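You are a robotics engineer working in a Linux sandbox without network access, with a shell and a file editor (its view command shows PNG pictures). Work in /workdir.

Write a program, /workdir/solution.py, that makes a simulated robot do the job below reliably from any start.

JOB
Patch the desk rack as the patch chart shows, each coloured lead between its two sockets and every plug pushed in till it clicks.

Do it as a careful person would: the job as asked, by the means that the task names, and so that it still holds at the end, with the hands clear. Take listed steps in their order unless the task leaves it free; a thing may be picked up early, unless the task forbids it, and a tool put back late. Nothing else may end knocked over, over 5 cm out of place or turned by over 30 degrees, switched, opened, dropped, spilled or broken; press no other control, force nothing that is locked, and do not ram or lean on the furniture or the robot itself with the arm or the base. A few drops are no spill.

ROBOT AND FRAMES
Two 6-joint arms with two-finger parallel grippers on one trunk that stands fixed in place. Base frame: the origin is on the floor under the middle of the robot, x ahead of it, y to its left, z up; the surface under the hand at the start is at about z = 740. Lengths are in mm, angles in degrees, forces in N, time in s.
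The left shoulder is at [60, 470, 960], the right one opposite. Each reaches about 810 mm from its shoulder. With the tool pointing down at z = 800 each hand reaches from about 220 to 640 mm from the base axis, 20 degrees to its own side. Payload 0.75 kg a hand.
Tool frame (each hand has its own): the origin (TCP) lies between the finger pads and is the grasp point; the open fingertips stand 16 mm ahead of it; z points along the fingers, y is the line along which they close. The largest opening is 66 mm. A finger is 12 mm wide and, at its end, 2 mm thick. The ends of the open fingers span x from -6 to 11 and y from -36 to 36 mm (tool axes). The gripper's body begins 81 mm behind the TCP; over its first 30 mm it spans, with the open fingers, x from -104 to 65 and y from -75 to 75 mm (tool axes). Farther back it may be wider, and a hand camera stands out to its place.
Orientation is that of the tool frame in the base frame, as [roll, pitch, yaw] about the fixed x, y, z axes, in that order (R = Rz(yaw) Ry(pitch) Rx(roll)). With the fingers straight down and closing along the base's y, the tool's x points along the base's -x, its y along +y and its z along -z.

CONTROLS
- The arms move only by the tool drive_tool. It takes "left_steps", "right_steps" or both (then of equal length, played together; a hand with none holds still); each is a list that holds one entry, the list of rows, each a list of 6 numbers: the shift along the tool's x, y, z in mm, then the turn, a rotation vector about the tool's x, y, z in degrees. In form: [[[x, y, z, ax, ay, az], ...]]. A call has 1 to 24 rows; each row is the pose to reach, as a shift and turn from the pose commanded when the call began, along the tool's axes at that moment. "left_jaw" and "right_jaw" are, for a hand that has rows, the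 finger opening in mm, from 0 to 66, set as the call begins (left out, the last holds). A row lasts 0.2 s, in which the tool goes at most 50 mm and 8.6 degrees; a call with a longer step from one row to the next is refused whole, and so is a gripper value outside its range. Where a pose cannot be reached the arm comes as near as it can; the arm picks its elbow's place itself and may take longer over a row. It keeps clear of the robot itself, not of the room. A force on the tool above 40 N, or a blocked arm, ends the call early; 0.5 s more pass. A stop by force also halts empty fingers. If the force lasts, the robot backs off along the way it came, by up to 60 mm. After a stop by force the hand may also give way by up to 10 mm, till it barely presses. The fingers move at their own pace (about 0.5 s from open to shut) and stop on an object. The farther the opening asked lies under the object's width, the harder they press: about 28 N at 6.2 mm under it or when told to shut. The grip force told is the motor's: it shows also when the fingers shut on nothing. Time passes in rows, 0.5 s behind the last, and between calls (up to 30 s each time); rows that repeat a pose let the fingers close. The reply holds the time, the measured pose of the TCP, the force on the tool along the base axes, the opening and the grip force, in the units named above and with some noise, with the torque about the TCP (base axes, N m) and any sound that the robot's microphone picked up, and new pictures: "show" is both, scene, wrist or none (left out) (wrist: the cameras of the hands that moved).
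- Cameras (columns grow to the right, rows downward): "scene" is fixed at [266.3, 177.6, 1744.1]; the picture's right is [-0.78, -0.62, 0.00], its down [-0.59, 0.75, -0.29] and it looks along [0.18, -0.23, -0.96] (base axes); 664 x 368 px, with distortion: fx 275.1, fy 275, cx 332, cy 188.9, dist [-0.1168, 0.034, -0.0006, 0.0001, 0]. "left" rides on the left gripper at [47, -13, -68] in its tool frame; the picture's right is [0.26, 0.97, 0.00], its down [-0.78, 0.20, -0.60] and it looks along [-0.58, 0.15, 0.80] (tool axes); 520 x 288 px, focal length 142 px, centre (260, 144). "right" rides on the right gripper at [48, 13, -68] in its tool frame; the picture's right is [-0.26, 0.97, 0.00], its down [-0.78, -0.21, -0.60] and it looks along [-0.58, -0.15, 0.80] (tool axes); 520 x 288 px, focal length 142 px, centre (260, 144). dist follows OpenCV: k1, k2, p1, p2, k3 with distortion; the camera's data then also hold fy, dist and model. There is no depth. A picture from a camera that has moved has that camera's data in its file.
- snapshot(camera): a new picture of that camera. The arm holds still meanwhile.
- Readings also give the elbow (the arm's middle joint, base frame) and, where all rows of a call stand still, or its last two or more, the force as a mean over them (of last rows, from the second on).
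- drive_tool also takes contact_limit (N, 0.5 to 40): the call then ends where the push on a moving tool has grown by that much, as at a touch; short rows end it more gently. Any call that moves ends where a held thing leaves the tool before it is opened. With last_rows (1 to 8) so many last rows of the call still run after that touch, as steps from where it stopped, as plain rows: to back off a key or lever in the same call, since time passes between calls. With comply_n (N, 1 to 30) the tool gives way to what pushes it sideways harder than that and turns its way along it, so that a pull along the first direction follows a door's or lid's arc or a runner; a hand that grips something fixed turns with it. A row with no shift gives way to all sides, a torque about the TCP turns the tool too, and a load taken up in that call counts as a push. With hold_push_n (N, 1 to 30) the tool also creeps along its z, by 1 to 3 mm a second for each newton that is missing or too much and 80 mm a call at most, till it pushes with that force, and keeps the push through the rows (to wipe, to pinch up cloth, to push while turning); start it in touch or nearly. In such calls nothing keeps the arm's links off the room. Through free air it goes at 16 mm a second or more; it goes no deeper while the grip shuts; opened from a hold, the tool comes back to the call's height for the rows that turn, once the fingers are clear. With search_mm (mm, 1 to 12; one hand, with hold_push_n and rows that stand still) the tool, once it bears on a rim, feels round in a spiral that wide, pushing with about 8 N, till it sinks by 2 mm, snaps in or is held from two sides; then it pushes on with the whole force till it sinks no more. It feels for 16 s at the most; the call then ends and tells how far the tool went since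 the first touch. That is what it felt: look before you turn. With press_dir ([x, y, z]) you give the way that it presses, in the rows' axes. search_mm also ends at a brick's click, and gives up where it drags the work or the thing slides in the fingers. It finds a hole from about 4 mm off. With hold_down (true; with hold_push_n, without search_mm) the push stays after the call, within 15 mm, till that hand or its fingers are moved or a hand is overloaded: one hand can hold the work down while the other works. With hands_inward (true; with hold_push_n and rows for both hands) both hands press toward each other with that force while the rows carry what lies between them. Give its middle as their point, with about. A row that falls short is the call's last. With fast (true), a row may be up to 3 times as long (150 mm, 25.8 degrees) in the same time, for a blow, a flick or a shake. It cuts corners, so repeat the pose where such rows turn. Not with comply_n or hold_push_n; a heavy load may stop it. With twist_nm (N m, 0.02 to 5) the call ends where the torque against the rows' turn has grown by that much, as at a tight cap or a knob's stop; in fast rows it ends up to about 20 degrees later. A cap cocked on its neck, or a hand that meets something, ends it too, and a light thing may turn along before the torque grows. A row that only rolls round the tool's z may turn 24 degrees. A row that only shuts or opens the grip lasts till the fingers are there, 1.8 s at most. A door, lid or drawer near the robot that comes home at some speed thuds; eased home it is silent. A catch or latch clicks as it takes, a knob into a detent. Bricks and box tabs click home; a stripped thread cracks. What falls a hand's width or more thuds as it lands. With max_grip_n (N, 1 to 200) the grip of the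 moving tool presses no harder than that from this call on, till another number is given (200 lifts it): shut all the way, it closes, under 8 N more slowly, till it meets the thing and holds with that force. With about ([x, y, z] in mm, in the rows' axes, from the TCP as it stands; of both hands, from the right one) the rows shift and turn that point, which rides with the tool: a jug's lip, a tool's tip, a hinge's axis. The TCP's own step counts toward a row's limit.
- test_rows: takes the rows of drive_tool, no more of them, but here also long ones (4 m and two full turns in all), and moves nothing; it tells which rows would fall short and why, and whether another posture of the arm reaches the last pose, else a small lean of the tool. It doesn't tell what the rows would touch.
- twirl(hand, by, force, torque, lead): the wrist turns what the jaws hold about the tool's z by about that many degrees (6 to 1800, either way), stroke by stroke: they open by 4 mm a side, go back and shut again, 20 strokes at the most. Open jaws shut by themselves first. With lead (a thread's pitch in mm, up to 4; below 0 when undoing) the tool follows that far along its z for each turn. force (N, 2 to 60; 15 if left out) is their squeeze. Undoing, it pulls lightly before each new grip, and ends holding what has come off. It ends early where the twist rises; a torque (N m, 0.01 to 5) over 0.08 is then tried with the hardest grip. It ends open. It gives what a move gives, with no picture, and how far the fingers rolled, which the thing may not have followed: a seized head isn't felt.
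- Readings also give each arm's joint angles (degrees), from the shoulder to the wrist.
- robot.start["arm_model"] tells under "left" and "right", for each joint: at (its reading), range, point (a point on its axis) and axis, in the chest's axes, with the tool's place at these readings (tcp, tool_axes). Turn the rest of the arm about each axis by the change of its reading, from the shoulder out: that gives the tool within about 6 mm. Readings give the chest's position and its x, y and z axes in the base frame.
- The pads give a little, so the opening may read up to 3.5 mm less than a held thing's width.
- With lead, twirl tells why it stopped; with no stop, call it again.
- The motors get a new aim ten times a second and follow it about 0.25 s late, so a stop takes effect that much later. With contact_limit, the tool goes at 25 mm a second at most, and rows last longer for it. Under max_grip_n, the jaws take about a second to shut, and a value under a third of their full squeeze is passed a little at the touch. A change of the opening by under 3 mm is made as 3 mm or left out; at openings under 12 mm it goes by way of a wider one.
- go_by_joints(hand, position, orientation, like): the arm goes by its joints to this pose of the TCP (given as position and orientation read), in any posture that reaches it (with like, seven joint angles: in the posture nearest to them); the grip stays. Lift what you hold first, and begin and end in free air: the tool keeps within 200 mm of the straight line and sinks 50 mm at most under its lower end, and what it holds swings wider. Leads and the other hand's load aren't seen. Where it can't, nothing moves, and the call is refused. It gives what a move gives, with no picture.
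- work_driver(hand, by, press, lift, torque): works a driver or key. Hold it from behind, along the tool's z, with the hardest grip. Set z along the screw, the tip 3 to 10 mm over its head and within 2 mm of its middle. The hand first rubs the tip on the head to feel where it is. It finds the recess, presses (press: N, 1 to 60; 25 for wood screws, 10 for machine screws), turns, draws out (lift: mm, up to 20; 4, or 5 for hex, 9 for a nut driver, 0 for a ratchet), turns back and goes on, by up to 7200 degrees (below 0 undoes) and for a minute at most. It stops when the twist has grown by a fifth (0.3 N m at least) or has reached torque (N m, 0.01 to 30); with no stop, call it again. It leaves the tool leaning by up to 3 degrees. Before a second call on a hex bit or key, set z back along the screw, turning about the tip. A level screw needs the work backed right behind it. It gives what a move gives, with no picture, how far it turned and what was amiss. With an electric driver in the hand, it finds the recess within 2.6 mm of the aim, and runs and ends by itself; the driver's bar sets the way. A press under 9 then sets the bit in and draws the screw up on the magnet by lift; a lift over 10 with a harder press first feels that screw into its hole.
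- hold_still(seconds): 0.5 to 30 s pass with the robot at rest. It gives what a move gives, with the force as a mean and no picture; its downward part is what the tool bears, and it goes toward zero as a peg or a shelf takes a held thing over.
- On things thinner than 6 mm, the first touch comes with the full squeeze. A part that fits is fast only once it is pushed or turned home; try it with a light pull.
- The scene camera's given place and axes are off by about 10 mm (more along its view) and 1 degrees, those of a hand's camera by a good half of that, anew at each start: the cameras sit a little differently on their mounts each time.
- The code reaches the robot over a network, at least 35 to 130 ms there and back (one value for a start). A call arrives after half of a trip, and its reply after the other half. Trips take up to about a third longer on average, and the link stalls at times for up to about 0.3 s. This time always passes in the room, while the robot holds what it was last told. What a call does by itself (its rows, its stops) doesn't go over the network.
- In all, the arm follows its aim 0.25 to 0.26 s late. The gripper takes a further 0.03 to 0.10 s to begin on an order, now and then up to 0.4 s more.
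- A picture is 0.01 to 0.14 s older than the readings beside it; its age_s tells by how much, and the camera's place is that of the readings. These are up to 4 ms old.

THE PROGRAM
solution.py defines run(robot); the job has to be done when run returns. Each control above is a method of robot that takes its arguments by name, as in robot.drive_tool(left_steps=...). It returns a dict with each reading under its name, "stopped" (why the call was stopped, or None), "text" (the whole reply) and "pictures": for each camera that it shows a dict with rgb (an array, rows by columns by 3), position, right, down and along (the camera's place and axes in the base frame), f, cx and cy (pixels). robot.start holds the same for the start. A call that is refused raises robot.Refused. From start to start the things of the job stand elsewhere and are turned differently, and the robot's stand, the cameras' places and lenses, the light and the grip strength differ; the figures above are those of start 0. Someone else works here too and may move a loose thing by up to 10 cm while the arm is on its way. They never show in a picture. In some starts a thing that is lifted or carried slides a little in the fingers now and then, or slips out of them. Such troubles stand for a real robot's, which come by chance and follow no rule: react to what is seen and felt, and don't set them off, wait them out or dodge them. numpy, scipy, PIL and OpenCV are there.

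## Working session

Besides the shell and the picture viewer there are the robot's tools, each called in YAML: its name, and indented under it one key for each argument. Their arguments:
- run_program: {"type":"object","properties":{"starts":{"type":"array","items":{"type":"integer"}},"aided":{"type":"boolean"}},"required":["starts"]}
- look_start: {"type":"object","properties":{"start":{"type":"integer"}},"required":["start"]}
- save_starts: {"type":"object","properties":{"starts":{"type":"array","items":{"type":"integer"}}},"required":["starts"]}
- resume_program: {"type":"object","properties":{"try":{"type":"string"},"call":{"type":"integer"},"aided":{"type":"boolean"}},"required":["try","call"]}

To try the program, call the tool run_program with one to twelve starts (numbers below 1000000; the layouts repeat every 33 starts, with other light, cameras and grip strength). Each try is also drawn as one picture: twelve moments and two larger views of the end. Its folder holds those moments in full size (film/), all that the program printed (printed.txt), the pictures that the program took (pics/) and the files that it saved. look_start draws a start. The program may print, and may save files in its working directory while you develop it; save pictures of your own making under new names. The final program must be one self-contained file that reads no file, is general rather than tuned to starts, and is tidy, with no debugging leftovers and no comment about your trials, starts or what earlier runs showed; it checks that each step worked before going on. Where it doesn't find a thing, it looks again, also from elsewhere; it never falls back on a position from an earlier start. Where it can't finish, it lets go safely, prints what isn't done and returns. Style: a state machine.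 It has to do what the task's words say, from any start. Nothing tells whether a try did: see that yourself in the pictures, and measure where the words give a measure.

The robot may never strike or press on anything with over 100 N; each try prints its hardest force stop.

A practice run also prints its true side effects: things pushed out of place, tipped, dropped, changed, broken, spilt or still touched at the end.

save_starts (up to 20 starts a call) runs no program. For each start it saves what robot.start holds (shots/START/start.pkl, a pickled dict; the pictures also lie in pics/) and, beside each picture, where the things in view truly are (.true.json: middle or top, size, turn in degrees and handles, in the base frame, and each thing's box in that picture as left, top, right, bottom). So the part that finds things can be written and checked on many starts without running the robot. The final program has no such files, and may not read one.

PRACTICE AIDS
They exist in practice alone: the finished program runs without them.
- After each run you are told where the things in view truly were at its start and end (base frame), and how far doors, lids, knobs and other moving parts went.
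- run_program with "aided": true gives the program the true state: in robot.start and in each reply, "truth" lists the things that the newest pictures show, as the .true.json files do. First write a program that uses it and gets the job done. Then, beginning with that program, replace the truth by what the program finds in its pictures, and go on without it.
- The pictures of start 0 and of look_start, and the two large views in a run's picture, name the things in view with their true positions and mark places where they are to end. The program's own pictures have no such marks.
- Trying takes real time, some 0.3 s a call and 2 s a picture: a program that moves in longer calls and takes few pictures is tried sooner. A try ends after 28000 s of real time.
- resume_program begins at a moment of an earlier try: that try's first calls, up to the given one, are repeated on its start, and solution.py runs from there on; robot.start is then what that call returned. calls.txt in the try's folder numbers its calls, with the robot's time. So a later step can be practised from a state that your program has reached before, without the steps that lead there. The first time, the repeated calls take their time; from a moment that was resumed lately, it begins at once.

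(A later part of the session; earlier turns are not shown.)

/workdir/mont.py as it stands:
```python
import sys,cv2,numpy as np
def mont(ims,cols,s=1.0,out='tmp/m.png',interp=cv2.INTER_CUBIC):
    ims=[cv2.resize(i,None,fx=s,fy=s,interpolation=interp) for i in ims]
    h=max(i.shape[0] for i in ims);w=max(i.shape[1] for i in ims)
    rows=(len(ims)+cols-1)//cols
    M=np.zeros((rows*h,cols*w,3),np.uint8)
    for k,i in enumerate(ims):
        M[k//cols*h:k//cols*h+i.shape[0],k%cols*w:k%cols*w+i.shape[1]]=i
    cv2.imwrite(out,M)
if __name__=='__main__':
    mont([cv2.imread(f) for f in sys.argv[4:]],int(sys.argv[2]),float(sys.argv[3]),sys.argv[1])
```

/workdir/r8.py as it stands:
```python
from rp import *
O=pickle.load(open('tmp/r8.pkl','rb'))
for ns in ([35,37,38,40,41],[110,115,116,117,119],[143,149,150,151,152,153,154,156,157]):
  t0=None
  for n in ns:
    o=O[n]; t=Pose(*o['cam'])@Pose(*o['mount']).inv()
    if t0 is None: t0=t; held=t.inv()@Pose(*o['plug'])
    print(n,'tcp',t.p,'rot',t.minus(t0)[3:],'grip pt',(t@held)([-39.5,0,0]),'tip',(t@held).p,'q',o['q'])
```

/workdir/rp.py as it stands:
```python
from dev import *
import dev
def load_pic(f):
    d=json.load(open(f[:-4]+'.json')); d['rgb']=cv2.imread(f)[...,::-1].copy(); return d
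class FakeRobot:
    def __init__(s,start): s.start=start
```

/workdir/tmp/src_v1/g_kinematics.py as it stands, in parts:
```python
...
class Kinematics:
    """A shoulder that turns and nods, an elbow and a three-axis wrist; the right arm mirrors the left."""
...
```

View /workdir/runs/009_start10/film.png

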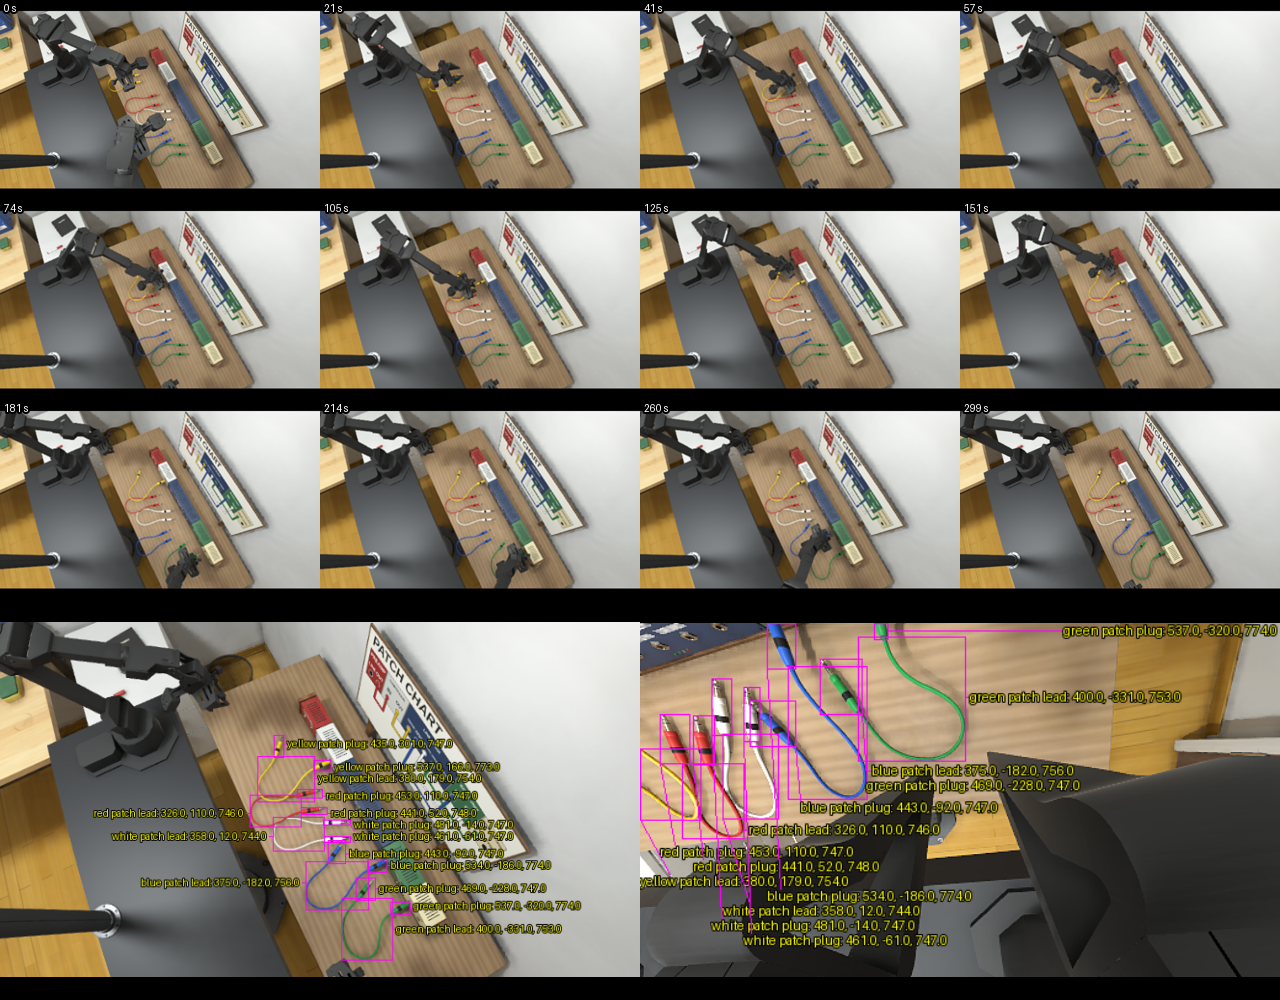

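```bash
cd /workdir && cut -c1-230 runs/009_start10/printed.txt | head -60
```

```text
[561.78   4.57 740.  ] 42.058860778808594 0.35049050649007163
cal 81 0.33784139799379215
cal 82 0.40102390214508654
cal 84 0.4912011219046966
yellow [(0.96, array([-106.27,  295.53,    6.64])), (0.64, array([-116.77,  247.23,    6.54])), (0.46, array([-247.18,  317.69,    6.99])), (0.38, array([-242.08,  275.61,    6.91]))]
q [ 42.16  18.76 128.75 -69.08  16.76 -82.61]
hover rack 0 like 0.97 77 tip [-117.39  246.08    7.46] ax [-11.77   1.03] inhand [15.56 -0.59 69.87] [ 2.59 29.02] w 30.0 F [ 0.3 -0.7 -2.2] 30.4
low rack 0 like 0.97 77 tip [-117.26  246.35    7.43] ax [-11.86   0.52] inhand [31.29 -0.24 43.99] [ 0.03 29.31] w 30.0 F [ 1.4 -0.9 -0.8] 32.5
off [ 0.59 -0.65  1.24 -0.35 -0.15 -0.2 ]
down rack 0 like 0.98 77 tip [-117.63  246.08    7.36] ax [-11.91   0.4 ] inhand [35.55 -0.37 31.67] [-0.14 29.83] w 30.0 F [ 0.3 -1.4 -1.3] 34.7
shut rack 0 like 0.75 46 tip [-117.53  246.68    7.65] ax [-11.73   0.76] inhand [36.19 -0.17 31.32] [-0.23 29.17] w 12.6 F [-0.5  0.2 -0.5] 36.7
lifted rack 0 like 0.75 53 tip [-118.08  246.08   49.36] ax [-11.85   0.48] inhand [36.14 -0.33 31.36] [-0.51 29.59] w 12.6 F [-2.3  1.1  0.4] 39.0
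q [  42.6    35.92   99.3   -42.49   26.63 -101.67]
before rack 41 like 0.75 54 tip [-28.84 178.84  31.79] ax [-0.02 -0.08] inhand [36.21 -0.27 31.52] [-0.39 29.44] w 12.6 F [-1.1  2.1 -1.1] 41.4
err [ 0.18  1.3  -2.28] 0.8285182875464114
gap10 rack 41 like 0.75 54 tip [-12.9  175.76  34.85] ax [-0.02  0.21] inhand [36.24 -0.26 31.47] [-0.42 29.25] w 12.6 F [ 2.2 -2.1 -0.7] 50.3
err [-0.79  0.38  0.36] 0.5948622705281434
gap3 rack 53 like 0.98 75 tip [ -6.25 175.52  33.94] ax [-0.19 -0.28] inhand [36.18 -0.19 31.56] [-0.31 29.61] w 12.6 F [-2.6  1.3 -1.2] 57.2
   -3 tip [ 2.32 -0.03  0.62] grip [-37.18   0.07   0.5 ] F [-0.9  0.6 -1.5] w 12.6 59.4 [] None
   -9 tip [ 7.38 -0.2  -0.55] grip [-32.12  -0.2   -0.36] F [-1.5 -0.3 -0.7] w 12.6 61.5 [] None
   -14 tip [ 9.06 -0.52 -2.8 ] grip [-30.43  -0.59  -2.21] F [-6.6  1.7  0.6] w 12.6 63.6 [] None
   own 3 tip [11.17 -0.22 -2.06] grip [-28.33  -0.27  -1.9 ] F [-2.1 -2.5  2.1] w 12.6 64.9 [] None
   own 6 tip [11.59 -0.09 -1.94] grip [-27.91   0.03  -1.84] F [-9.6  2.7  0.8] w 12.6 66.2 [] None
   own 9 tip [14.06  0.14 -0.86] grip [-25.43   0.47  -0.97] F [-6.9  0.1  0.1] w 12.6 67.5 [] None
   own 12 tip [16.17 -0.22 -0.93] grip [-23.33  -0.04  -0.86] F [-16.6   4.8   3.1] w 12.6 68.9 [] None
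   own 15 tip [17.3  -0.05 -0.96] grip [-22.2    0.07  -0.8 ] F [-18.2   1.2   2.3] w 12.6 70.2 [] None
   own 18 tip [21.25 -0.01  0.45] grip [-18.25   0.3    0.26] F [-15.9   0.9   0.6] w 12.2 71.5 [] None
   own 21 tip [25.89  0.08  0.62] grip [-13.61   0.17   0.53] F [-24.2   2.7   2.9] w 12.2 72.8 ['heard: snap'] None
   own 24 tip [28.   -1.1  -0.15] grip [-11.5   -1.06  -0.1 ] F [-30.1   4.8   4.3] w 12.2 74.1 [] None
   own 27 tip [32.58 -0.55 -0.29] grip [-6.92 -0.64 -0.36] F [-29.2  -1.    1.8] w 12.2 75.4 [] None
   {'hold_push_n': 24, 'search_mm': 2} tip [33.9  -0.52 -0.04] grip [-5.6  -0.69 -0.33] F [-19.1  -6.6   8.1] w 12.2 92.3 ['the left tool went since the first touch: [1.0, -0.1, 0.1]'] None
   slack tip [33.8  -0.58 -0.03] grip [-5.7  -0.71 -0.33] F [-19.   -6.5   6.9] w 12.2 93.6 [] None
open rack 24 like 0.94 66 tip [ 21.85 174.24  34.65] ax [-0.01  0.16] inhand [28.45 -3.06 27.38] [-0.19 30.11] w 29.2 F [-14.5 -11.1   4. ] 95.2
away rack 34 like 0.97 64 tip [ 21.11 173.52  35.5 ] ax [-0.2   1.63] inhand [ 7.68 20.44 67.6 ] [ 1.69 30.15] w 30.3 F [ 1.1 -1.5 -0.5] 97.8
red [(0.9, array([-186.57,   78.07,    6.71])), (0.78, array([-61.41, 115.61,   6.35])), (0.68, array([-181.84,   93.17,    7.09])), (0.37, array([-106.89,  156.53,    6.83]))]
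q [  49.27   34.77   96.96  -38.71   29.01 -111.22]
hover rack 42 like 0.96 62 tip [-62.2  117.19   6.96] ax [-9.89  0.16] inhand [ 4.48 25.85 61.29] [-0.02 30.31] w 30.0 F [-3.2  3.8 -1.5] 104.7
low rack 7 like 0.96 59 tip [-62.31 117.48   7.18] ax [-9.76  0.19] inhand [17.39 19.24 36.4 ] [ 0.67 30.73] w 30.0 F [0.1 0.  0.7] 107.2
off [20.9  13.81  7.49  0.37 -1.8   0.97]
down rack 7 like 0.7 30 tip [-64.   111.99   7.03] ax [-10.76  -0.2 ] inhand [15.89 23.51 28.11] [ 2.  31.9] w 30.0 F [2.7 0.  3.8] 110.0
shut rack 6 like -0.0 0 tip [-63.99 112.01   7.03] ax [-10.75  -0.2 ] inhand [17.61 23.57 27.93] [ 2.28 31.6 ] w 0.0 F [ 1.5 -1.1  0.5] 111.9
lifted rack 52 like -0.0 0 tip [-50.45 128.68  46.59] ax [-9.78  0.36] inhand [17.62 23.56 27.93] [ 2.27 31.6 ] w 0.0 F [ 1.7 -2.5  0.1] 114.3
q [ 31.39  30.82 108.1  -56.1   22.64 -95.97]
before rack 52 like -0.0 0 tip [-12.5  260.21  39.4 ] ax [1.32 1.37] inhand [17.62 23.55 27.93] [ 2.26 31.6 ] w 0.0 F [ 2.6 -1.3 -0.8] 116.7
err [11.73 14.38  5.22] 9.586027568694666
gap10 rack 47 like -0.0 0 tip [ -7.66 252.29  35.19] ax [0.46 0.25] inhand [17.62 23.55 27.93] [ 2.25 31.6 ] w 0.0 F [-0.6  1.  -1.2] 125.4
err [4.61 6.67 0.72] 3.097160196861843
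gap3 rack 48 like -0.0 0 tip [ -3.84 245.87  35.58] ax [0.01 0.66] inhand [17.62 23.54 27.93] [ 2.25 31.6 ] w 0.0 F [ 1.4 -1.3  0. ] 133.8
   -3 tip [4.44 3.34 1.45] grip [-35.06   3.19   1.39] F [-0.5  0.  -1.8] w 0.0 135.9 [] None
   -9 tip [11.28  2.6   2.46] grip [-28.22   2.46   2.35] F [-2.4  2.4 -1.3] w 0.0 137.8 [] None
   -14 tip [13.35 -0.72 -0.01] grip [-26.15  -0.62   0.03] F [-1.9  0.6  0.5] w 0.0 139.7 [] None
   {'hold_push_n': 12} tip [16.78 -0.31  1.74] grip [-22.72  -0.54   2.08] F [-21.    6.9  11.5] w 0.0 142.4 [] None
   {'hold_push_n': 22} tip [16.87 -1.07  2.5 ] grip [-22.63  -1.41   3.18] F [-8.6  2.4  3.3] w 0.0 143.8 ['stops so far: 1, the hardest at 40 N', 'stopped in row 4 (left hand): the force on the tool passed its limit at 40 N (the 
   {'hold_push_n': 24, 'comply_n': 2} tip [17.26 -1.29  2.55] grip [-22.19  -2.39   4.18] F [-3.4 -1.6  6.9] w 0.0 145.2 ['stops so far: 2, the hardest at 45 N', 'stopped in row 4 (left hand): the force on the tool passed its limi
   slack tip [17.13 -1.34  2.56] grip [-22.33  -2.33   4.13] F [-2.6 -1.2  3.9] w 0.0 146.5 ['stops so far: 2, the hardest at 45 N'] None
open rack 23 like -0.0 0 tip [ 12.94 251.57  34.71] ax [ 2.66 -2.65] inhand [17.63 23.53 27.93] [ 2.24 31.59] w 28.9 F [-6.3  4.7  5.2] 149.0
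away rack 41 like -0.0 14 tip [ 14.   251.16  34.44] ax [ 3.05 -3.07] inhand [24.24 23.96 68.59] [ 1.04 31.65] w 30.0 F [-0.7 -0.2 -1.9] 151.4
cal 89 0.37328823839770203
cal 81 0.3989394318823721
cal 89 0.4972164711255706
```

```bash
cd /workdir && ls runs; for d in runs/00[1-8]*; do echo $d $(ls $d/pics | wc -l); done; grep -l -i chart *.py; python -c "
import json,glob
T=json.load(open(glob.glob('shots/0/pics/*scene*.true.json')[0]))
print([t['name'] for t in T['things']], T.keys())"
```

```text
002_start1
004_start0
005_start0
006_start10
007_start10
008_start10
009_start10
runs/002_start1 6
runs/004_start0 38
runs/005_start0 82
runs/006_start10 42
runs/007_start10 80
runs/008_start10 140
exp2.py
t1.py
t3.py
['red patch lead', 'red patch plug', 'red patch plug', 'yellow patch lead', 'yellow patch plug', 'yellow patch plug', 'blue patch lead', 'blue patch plug', 'blue patch plug', 'white patch lead', 'white patch plug', 'white patch plug', 'green patch lead', 'green patch plug', 'green patch plug'] dict_keys(['time_s', 'things'])
```

```bash
cd /workdir && python -c "
import cv2,glob
from mont import mont
ims=[cv2.imread(f'shots/{s}/pics/000_scene.png') for s in (1,2,3,5,8,13)]
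mont(ims,2,1.0,'tmp/m.png')"
```

```text
(no output)
```

View /workdir/tmp/m.png

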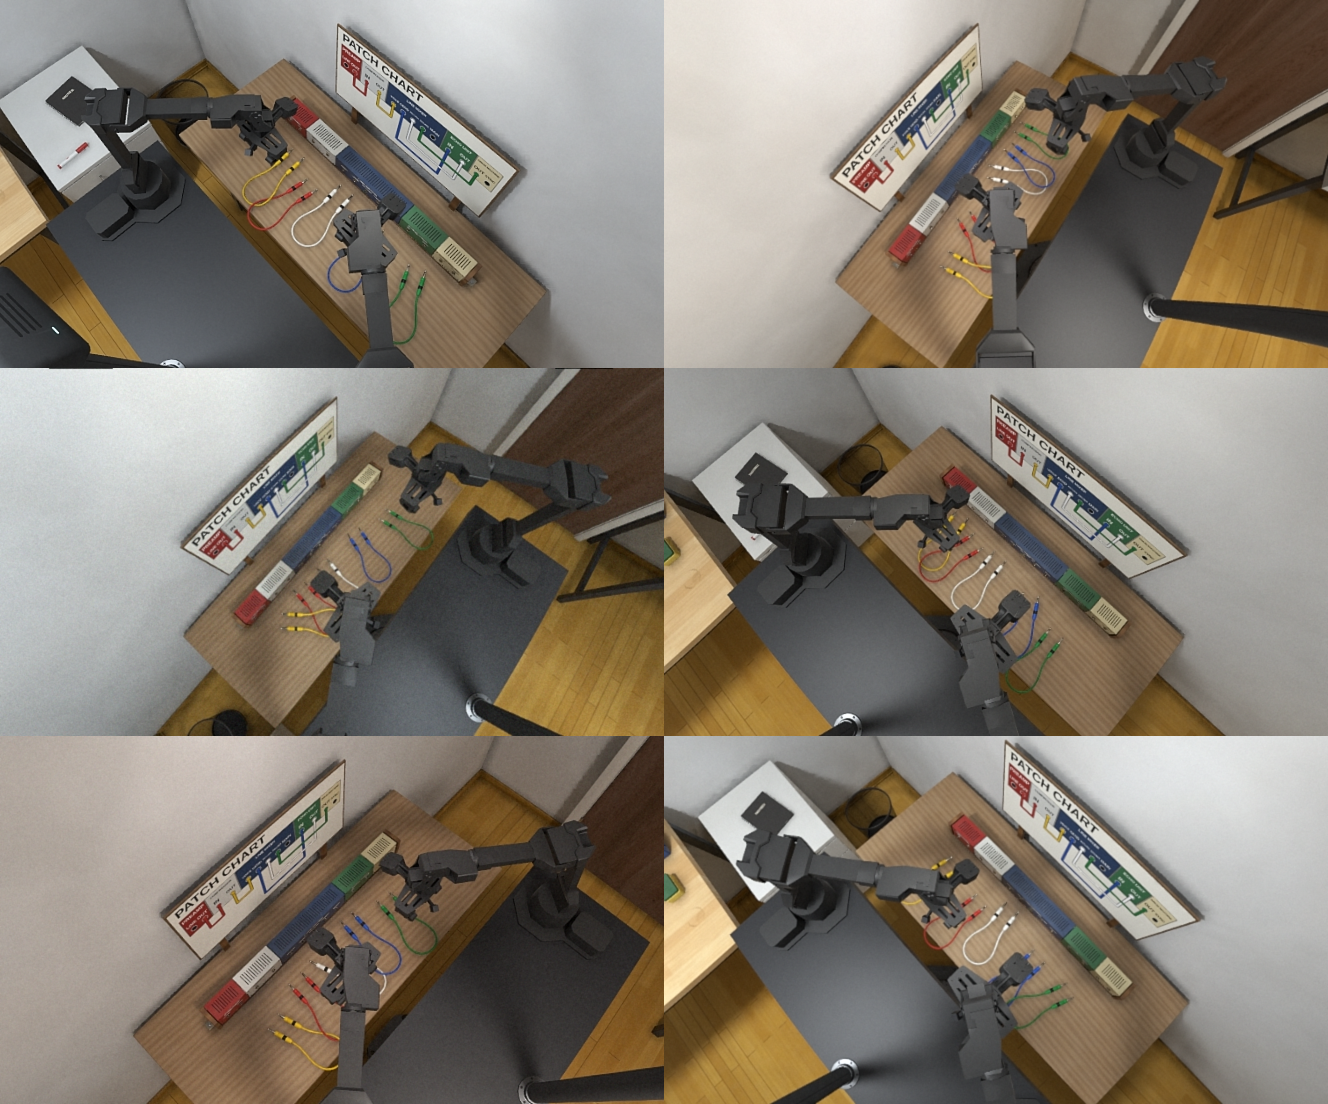

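```bash
cd /workdir && grep -i -n chart exp2.py t3.py | cut -c1-250; python - <<'E'
import json,glob,cv2,numpy as np
from mont import mont
ims=[]
for f in sorted(glob.glob('runs/00[4578]*/pics/*.json')):
    if 'scene' in f or 'true' in f: continue
    d=json.load(open(f))
    if d['along'][0]>0.55: print(f,np.round(d['position']),np.round(d['along'],2)); ims.append(cv2.imread(f[:-5]+'.png'))
mont(ims[:4],2,1.5)
E
```

```text
exp2.py:7:            g.go(h,[470,s*150,950],tool_R(0,70),'chart',show='both')
exp2.py:8:            g.go(h,[470,s*150,1000],tool_R(0,90),'chart2',show='wrist')
t3.py:14:            if h=='scene' or 'chart' in e['tag'] or (e['tag']=='finger' and e['rep'][h+'_gripper_width']<60): continue
runs/004_start0/pics/000_left.json [ 303.   42. 1049.] [ 0.57  0.16 -0.81]
runs/004_start0/pics/000_right.json [ 323. -183. 1097.] [ 0.57 -0.16 -0.81]
runs/004_start0/pics/002_left.json [354. 184. 960.] [ 0.56  0.16 -0.81]
runs/004_start0/pics/003_left.json [385. 186. 885.] [ 0.82  0.15 -0.56]
runs/004_start0/pics/004_left.json [407. 185. 842.] [ 0.9   0.15 -0.41]
runs/004_start0/pics/006_left.json [407. 184. 840.] [ 0.9   0.15 -0.4 ]
runs/004_start0/pics/007_left.json [405.  87. 838.] [ 0.9   0.15 -0.4 ]
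runs/005_start0/pics/000_left.json [ 303.   42. 1049.] [ 0.57  0.16 -0.81]
runs/005_start0/pics/000_right.json [ 323. -183. 1097.] [ 0.57 -0.16 -0.81]
runs/005_start0/pics/002_left.json [352. 134. 989.] [ 0.8   0.16 -0.57]
runs/005_start0/pics/003_left.json [391. 136. 936.] [0.95 0.17 0.26]
runs/005_start0/pics/004_left.json [403. 136. 959.] [0.8  0.17 0.57]
runs/005_start0/pics/006_left.json [438. 304. 810.] [0.95 0.16 0.26]
runs/005_start0/pics/007_left.json [441. 226. 811.] [0.95 0.16 0.27]
runs/005_start0/pics/009_left.json [441. 145. 813.] [0.95 0.16 0.27]
runs/005_start0/pics/010_left.json [442.  65. 813.] [0.95 0.16 0.26]
runs/005_start0/pics/011_left.json [441. -13. 813.] [0.95 0.16 0.27]
runs/005_start0/pics/059_right.json [ 349. -142. 1001.] [ 0.81 -0.15 -0.56]
runs/005_start0/pics/060_right.json [ 391. -137.  936.] [ 0.95 -0.16  0.27]
runs/005_start0/pics/061_right.json [ 404. -137.  959.] [ 0.8  -0.16  0.57]
runs/005_start0/pics/063_right.json [ 434. -403.  822.] [ 0.95 -0.16  0.26]
runs/005_start0/pics/064_right.json [ 437. -325.  821.] [ 0.95 -0.16  0.27]
runs/005_start0/pics/066_right.json [ 438. -246.  821.] [ 0.95 -0.16  0.27]
runs/005_start0/pics/067_right.json [ 439. -167.  818.] [ 0.95 -0.16  0.27]
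runs/005_start0/pics/068_right.json [440. -86. 816.] [ 0.95 -0.16  0.26]
runs/007_start10/pics/000_left.json [ 277.  129. 1080.] [ 0.57  0.16 -0.8 ]
runs/007_start10/pics/000_right.json [ 211. -119. 1176.] [ 0.57 -0.16 -0.8 ]
runs/008_start10/pics/000_left.json [ 277.  129. 1080.] [ 0.57  0.16 -0.8 ]
runs/008_start10/pics/000_right.json [ 211. -119. 1176.] [ 0.57 -0.16 -0.8 ]
```

View /workdir/tmp/m.png

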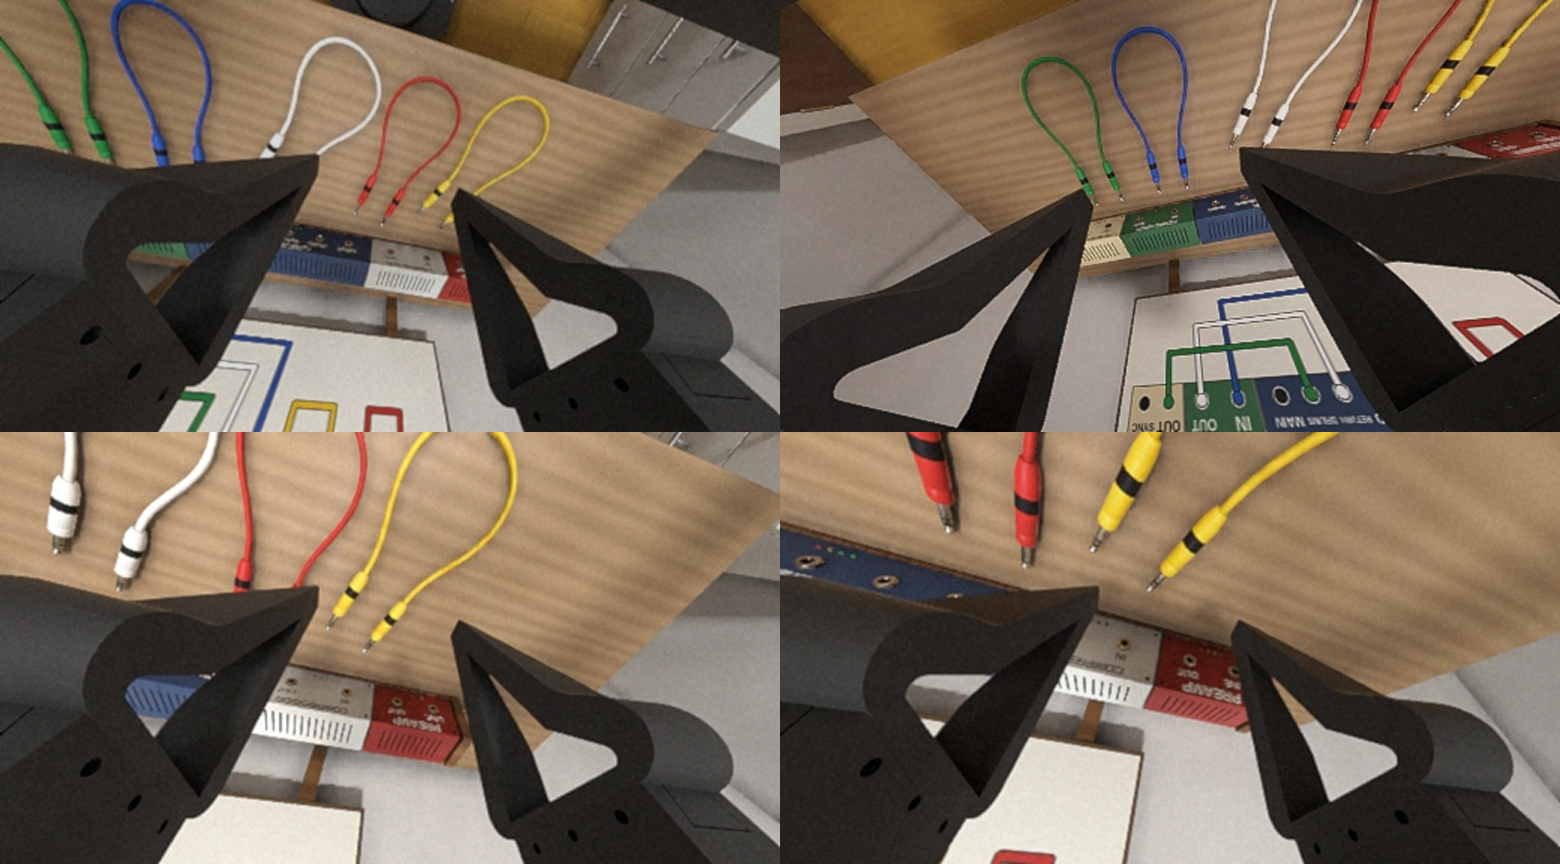

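```bash
cd /workdir && python - <<'E'
import cv2
from mont import mont
mont([cv2.imread(f'runs/005_start0/pics/{n}.png')[::-1,::-1] for n in ('004_left','061_right')],2,1.5)
E
```

```text
(no output)
```

View /workdir/tmp/m.png

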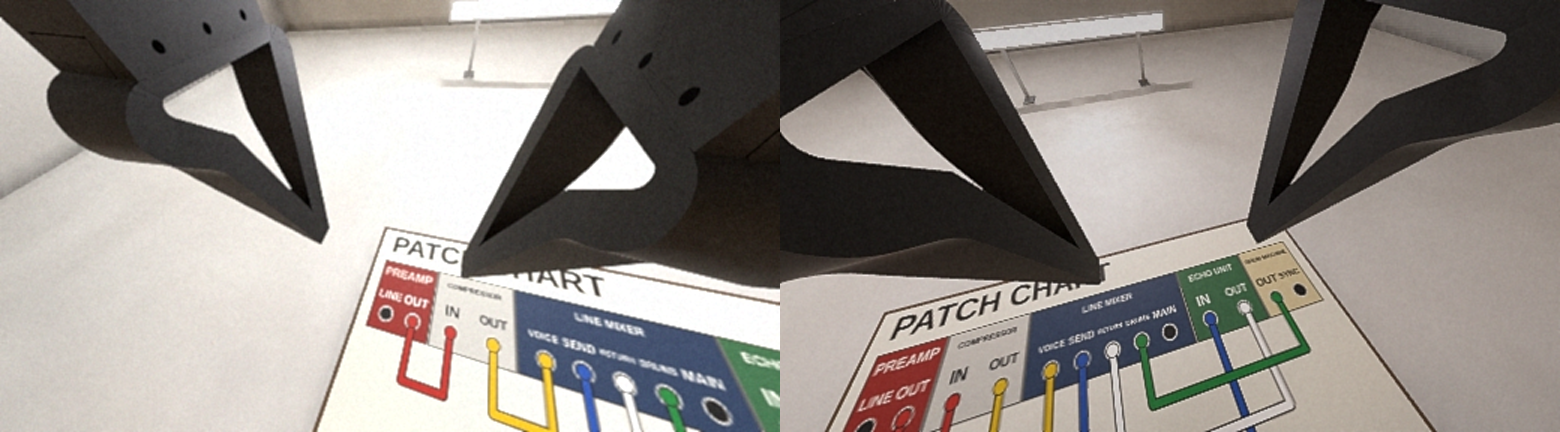

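```bash
cd /workdir && python - <<'E'
from dev import *
for s in range(33):
    T=json.load(open(glob.glob(f'shots/{s}/pics/*scene*.true.json')[0]))['things']
    odd=[(t['name'].split()[0],t['centre'],t['yaw'],t['tilt']) for t in T if t['name'].endswith('plug') and (abs(t['centre'][2]-747)>0.6 or abs(t['tilt']-90)>1)]
    if odd: print(s,odd)
st=pickle.load(open('shots/0/start.pkl','rb')); k=Kinematics(st,'left'); print(k.low,k.high,k.crook,k.upper,k.fore,k.palm,k.shoulder)
L=pickle.load(open('runs/009_start10/log.pkl','rb'))
e=[e for e in L if e['kind']=='look'][5]; print(e['rep'].keys()); print(e['rep'].get('truth'))
E
grep -n "origin\|org" r8.py | head -5; ls tmp | head -50
```

```text
2 [('yellow', [420.0, 212.0, 747.0], -84.0, 87), ('blue', [479.0, -222.0, 747.0], -102.0, 87)]
3 [('yellow', [464.0, 155.0, 748.0], -53.0, 86)]
5 [('red', [457.0, 180.0, 747.0], -103.0, 88)]
6 [('red', [410.0, 120.0, 747.0], -120.0, 88)]
9 [('white', [412.0, 79.0, 747.0], -86.0, 87), ('green', [421.0, -205.0, 747.0], 107.0, 88), ('green', [400.0, -246.0, 748.0], 72.0, 92)]
10 [('red', [441.0, 52.0, 748.0], -106.0, 87)]
11 [('blue', [321.0, -131.0, 747.0], -1.0, 87), ('blue', [442.0, -151.0, 748.0], -30.0, 86)]
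15 [('red', [390.0, -37.0, 747.0], -79.0, 88)]
16 [('red', [452.0, 174.0, 747.0], -109.0, 88), ('white', [436.0, -6.0, 747.0], -66.0, 87)]
17 [('white', [356.0, -62.0, 747.0], -36.0, 88), ('white', [428.0, -108.0, 748.0], -50.0, 86)]
18 [('red', [384.0, 95.0, 747.0], -117.0, 87)]
19 [('yellow', [370.0, 273.0, 747.0], -112.0, 88), ('blue', [432.0, -143.0, 748.0], 72.0, 93)]
20 [('red', [394.0, 146.0, 748.0], 113.0, 92), ('red', [417.0, 103.0, 747.0], 75.0, 88), ('white', [444.0, -61.0, 747.0], -112.0, 87)]
22 [('blue', [431.0, -181.0, 747.0], -83.0, 88)]
25 [('red', [466.0, 210.0, 748.0], -115.0, 87), ('blue', [468.0, -116.0, 748.0], -74.0, 87), ('blue', [482.0, -172.0, 747.0], -75.0, 88)]
26 [('red', [449.0, 73.0, 748.0], -84.0, 87), ('blue', [443.0, -166.0, 747.0], -90.0, 88)]
27 [('white', [433.0, 21.0, 747.0], -80.0, 88)]
28 [('green', [428.0, -263.0, 747.0], -101.0, 88)]
30 [('red', [409.0, 87.0, 747.0], -56.0, 87)]
31 [('white', [463.0, -56.0, 748.0], -81.0, 87)]
32 [('yellow', [416.0, 307.0, 747.0], -76.0, 87), ('yellow', [427.0, 259.0, 749.0], -73.0, 86), ('blue', [453.0, -152.0, 747.0], -67.0, 88)]
[-175. -104.    2. -175. -105. -175.] [175.  70. 178. 175. 126. 175.] 11.226664273160228 305.842001693685 300.0404306089431 199.82374733749748 [ 60.  469.8 959.9]
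dict_keys(['stopped', 'text', 'time', 'left_position', 'left_orientation', 'left_ft_force', 'left_moment', 'left_gripper_width', 'left_grasp_force', 'left_joint angles', 'left_elbow', 'right_position', 'right_orientation', 'right_ft_force', 'right_moment', 'right_gripper_width', 'right_grasp_force', 'right_joint angles', 'right_elbow', "left joints allow a turn about the tool's z of", 'chest position', 'chest axes', 'truth', 'pictures'])
[{'name': 'red patch lead', 'centre': [326.0, 111.0, 746.0], 'corners': [[283.0, 159.0, 743.0], [267.0, 85.0, 746.0], [402.0, 64.0, 749.0], [414.0, 122.0, 747.0]], 'top_z': 750.0}, {'name': 'red patch plug', 'centre': [454.0, 114.0, 747.0], 'size': [14.0, 14.0, 82.0], 'yaw': -100.0, 'tilt': 90, 'foot_top_z': [740.0, 754.0]}, {'name': 'red patch plug', 'centre': [441.0, 52.0, 748.0], 'size': [14.0, 14.0, 82.0], 'yaw': -106.0, 'tilt': 87, 'foot_top_z': [738.0, 757.0]}, {'name': 'yellow patch lead', 'centre': [284.0, 296.0, 743.0], 'corners': [[241.0, 344.0, 743.0], [225.0, 270.0, 742.0], [359.0, 253.0, 747.0], [370.0, 304.0, 747.0]], 'top_z': 747.0}, {'name': 'yellow patch plug', 'centre': [410.0, 295.0, 747.0], 'size': [14.0, 14.0, 82.0], 'yaw': -102.0, 'tilt': 90, 'foot_top_z': [740.0, 754.0]}, {'name': 'yellow patch plug', 'centre': [399.0, 244.0, 747.0], 'size': [14.0, 14.0, 82.0], 'yaw': -102.0, 'tilt': 90, 'foot_top_z': [740.0, 754.0]}, {'name': 'blue patch lead', 'centre': [284.0, -142.0, 743.0], 'corners': [[233.0, -102.0, 742.0], [231.0, -178.0, 742.0], [366.0, -170.0, 747.0], [367.0, -118.0, 747.0]], 'top_z': 747.0}, {'name': 'blue patch plug', 'centre': [408.0, -119.0, 747.0], 'size': [14.0, 14.0, 82.0], 'yaw': -92.0, 'tilt': 90, 'foot_top_z': [740.0, 754.0]}, {'name': 'blue patch plug', 'centre': [407.0, -171.0, 747.0], 'size':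 [14.0, 14.0, 82.0], 'yaw': -92.0, 'tilt': 90, 'foot_top_z': [740.0, 754.0]}, {'name': 'white patch lead', 'centre': [358.0, 12.0, 744.0], 'corners': [[325.0, 67.0, 743.0], [295.0, -3.0, 743.0], [423.0, -45.0, 747.0], [444.0, 3.0, 747.0]], 'top_z': 747.0}, {'name': 'white patch plug', 'centre': [481.0, -14.0, 747.0], 'size': [14.0, 14.0, 82.0], 'yaw': -114.0, 'tilt': 90, 'foot_top_z': [740.0, 754.0]}, {'name': 'white patch plug', 'centre': [461.0, -61.0, 747.0], 'size': [14.0, 14.0, 82.0], 'yaw': -113.0, 'tilt': 90, 'foot_top_z': [740.0, 754.0]}, {'name': 'green patch lead', 'centre': [334.0, -225.0, 744.0], 'corners': [[427.0, -212.0, 747.0], [272.0, -209.0, 743.0], [270.0, -261.0, 743.0], [403.0, -258.0, 747.0]], 'top_z': 747.0}, {'name': 'green patch plug', 'centre': [464.0, -231.0, 747.0], 'size': [14.0, 14.0, 82.0], 'yaw': -118.0, 'tilt': 90, 'foot_top_z': [740.0, 754.0]}, {'name': 'green patch plug', 'centre': [439.0, -277.0, 747.0], 'size': [14.0, 14.0, 82.0], 'yaw': -117.0, 'tilt': 90, 'foot_top_z': [740.0, 754.0]}]
ER.pkl
O.pkl
V.pkl
V2.pkl
V3.pkl
V4.pkl
V5.pkl
V6.pkl
a.png
b.png
m.png
m2.png
org.pkl
org2.pkl
r8.pkl
src_v1
```

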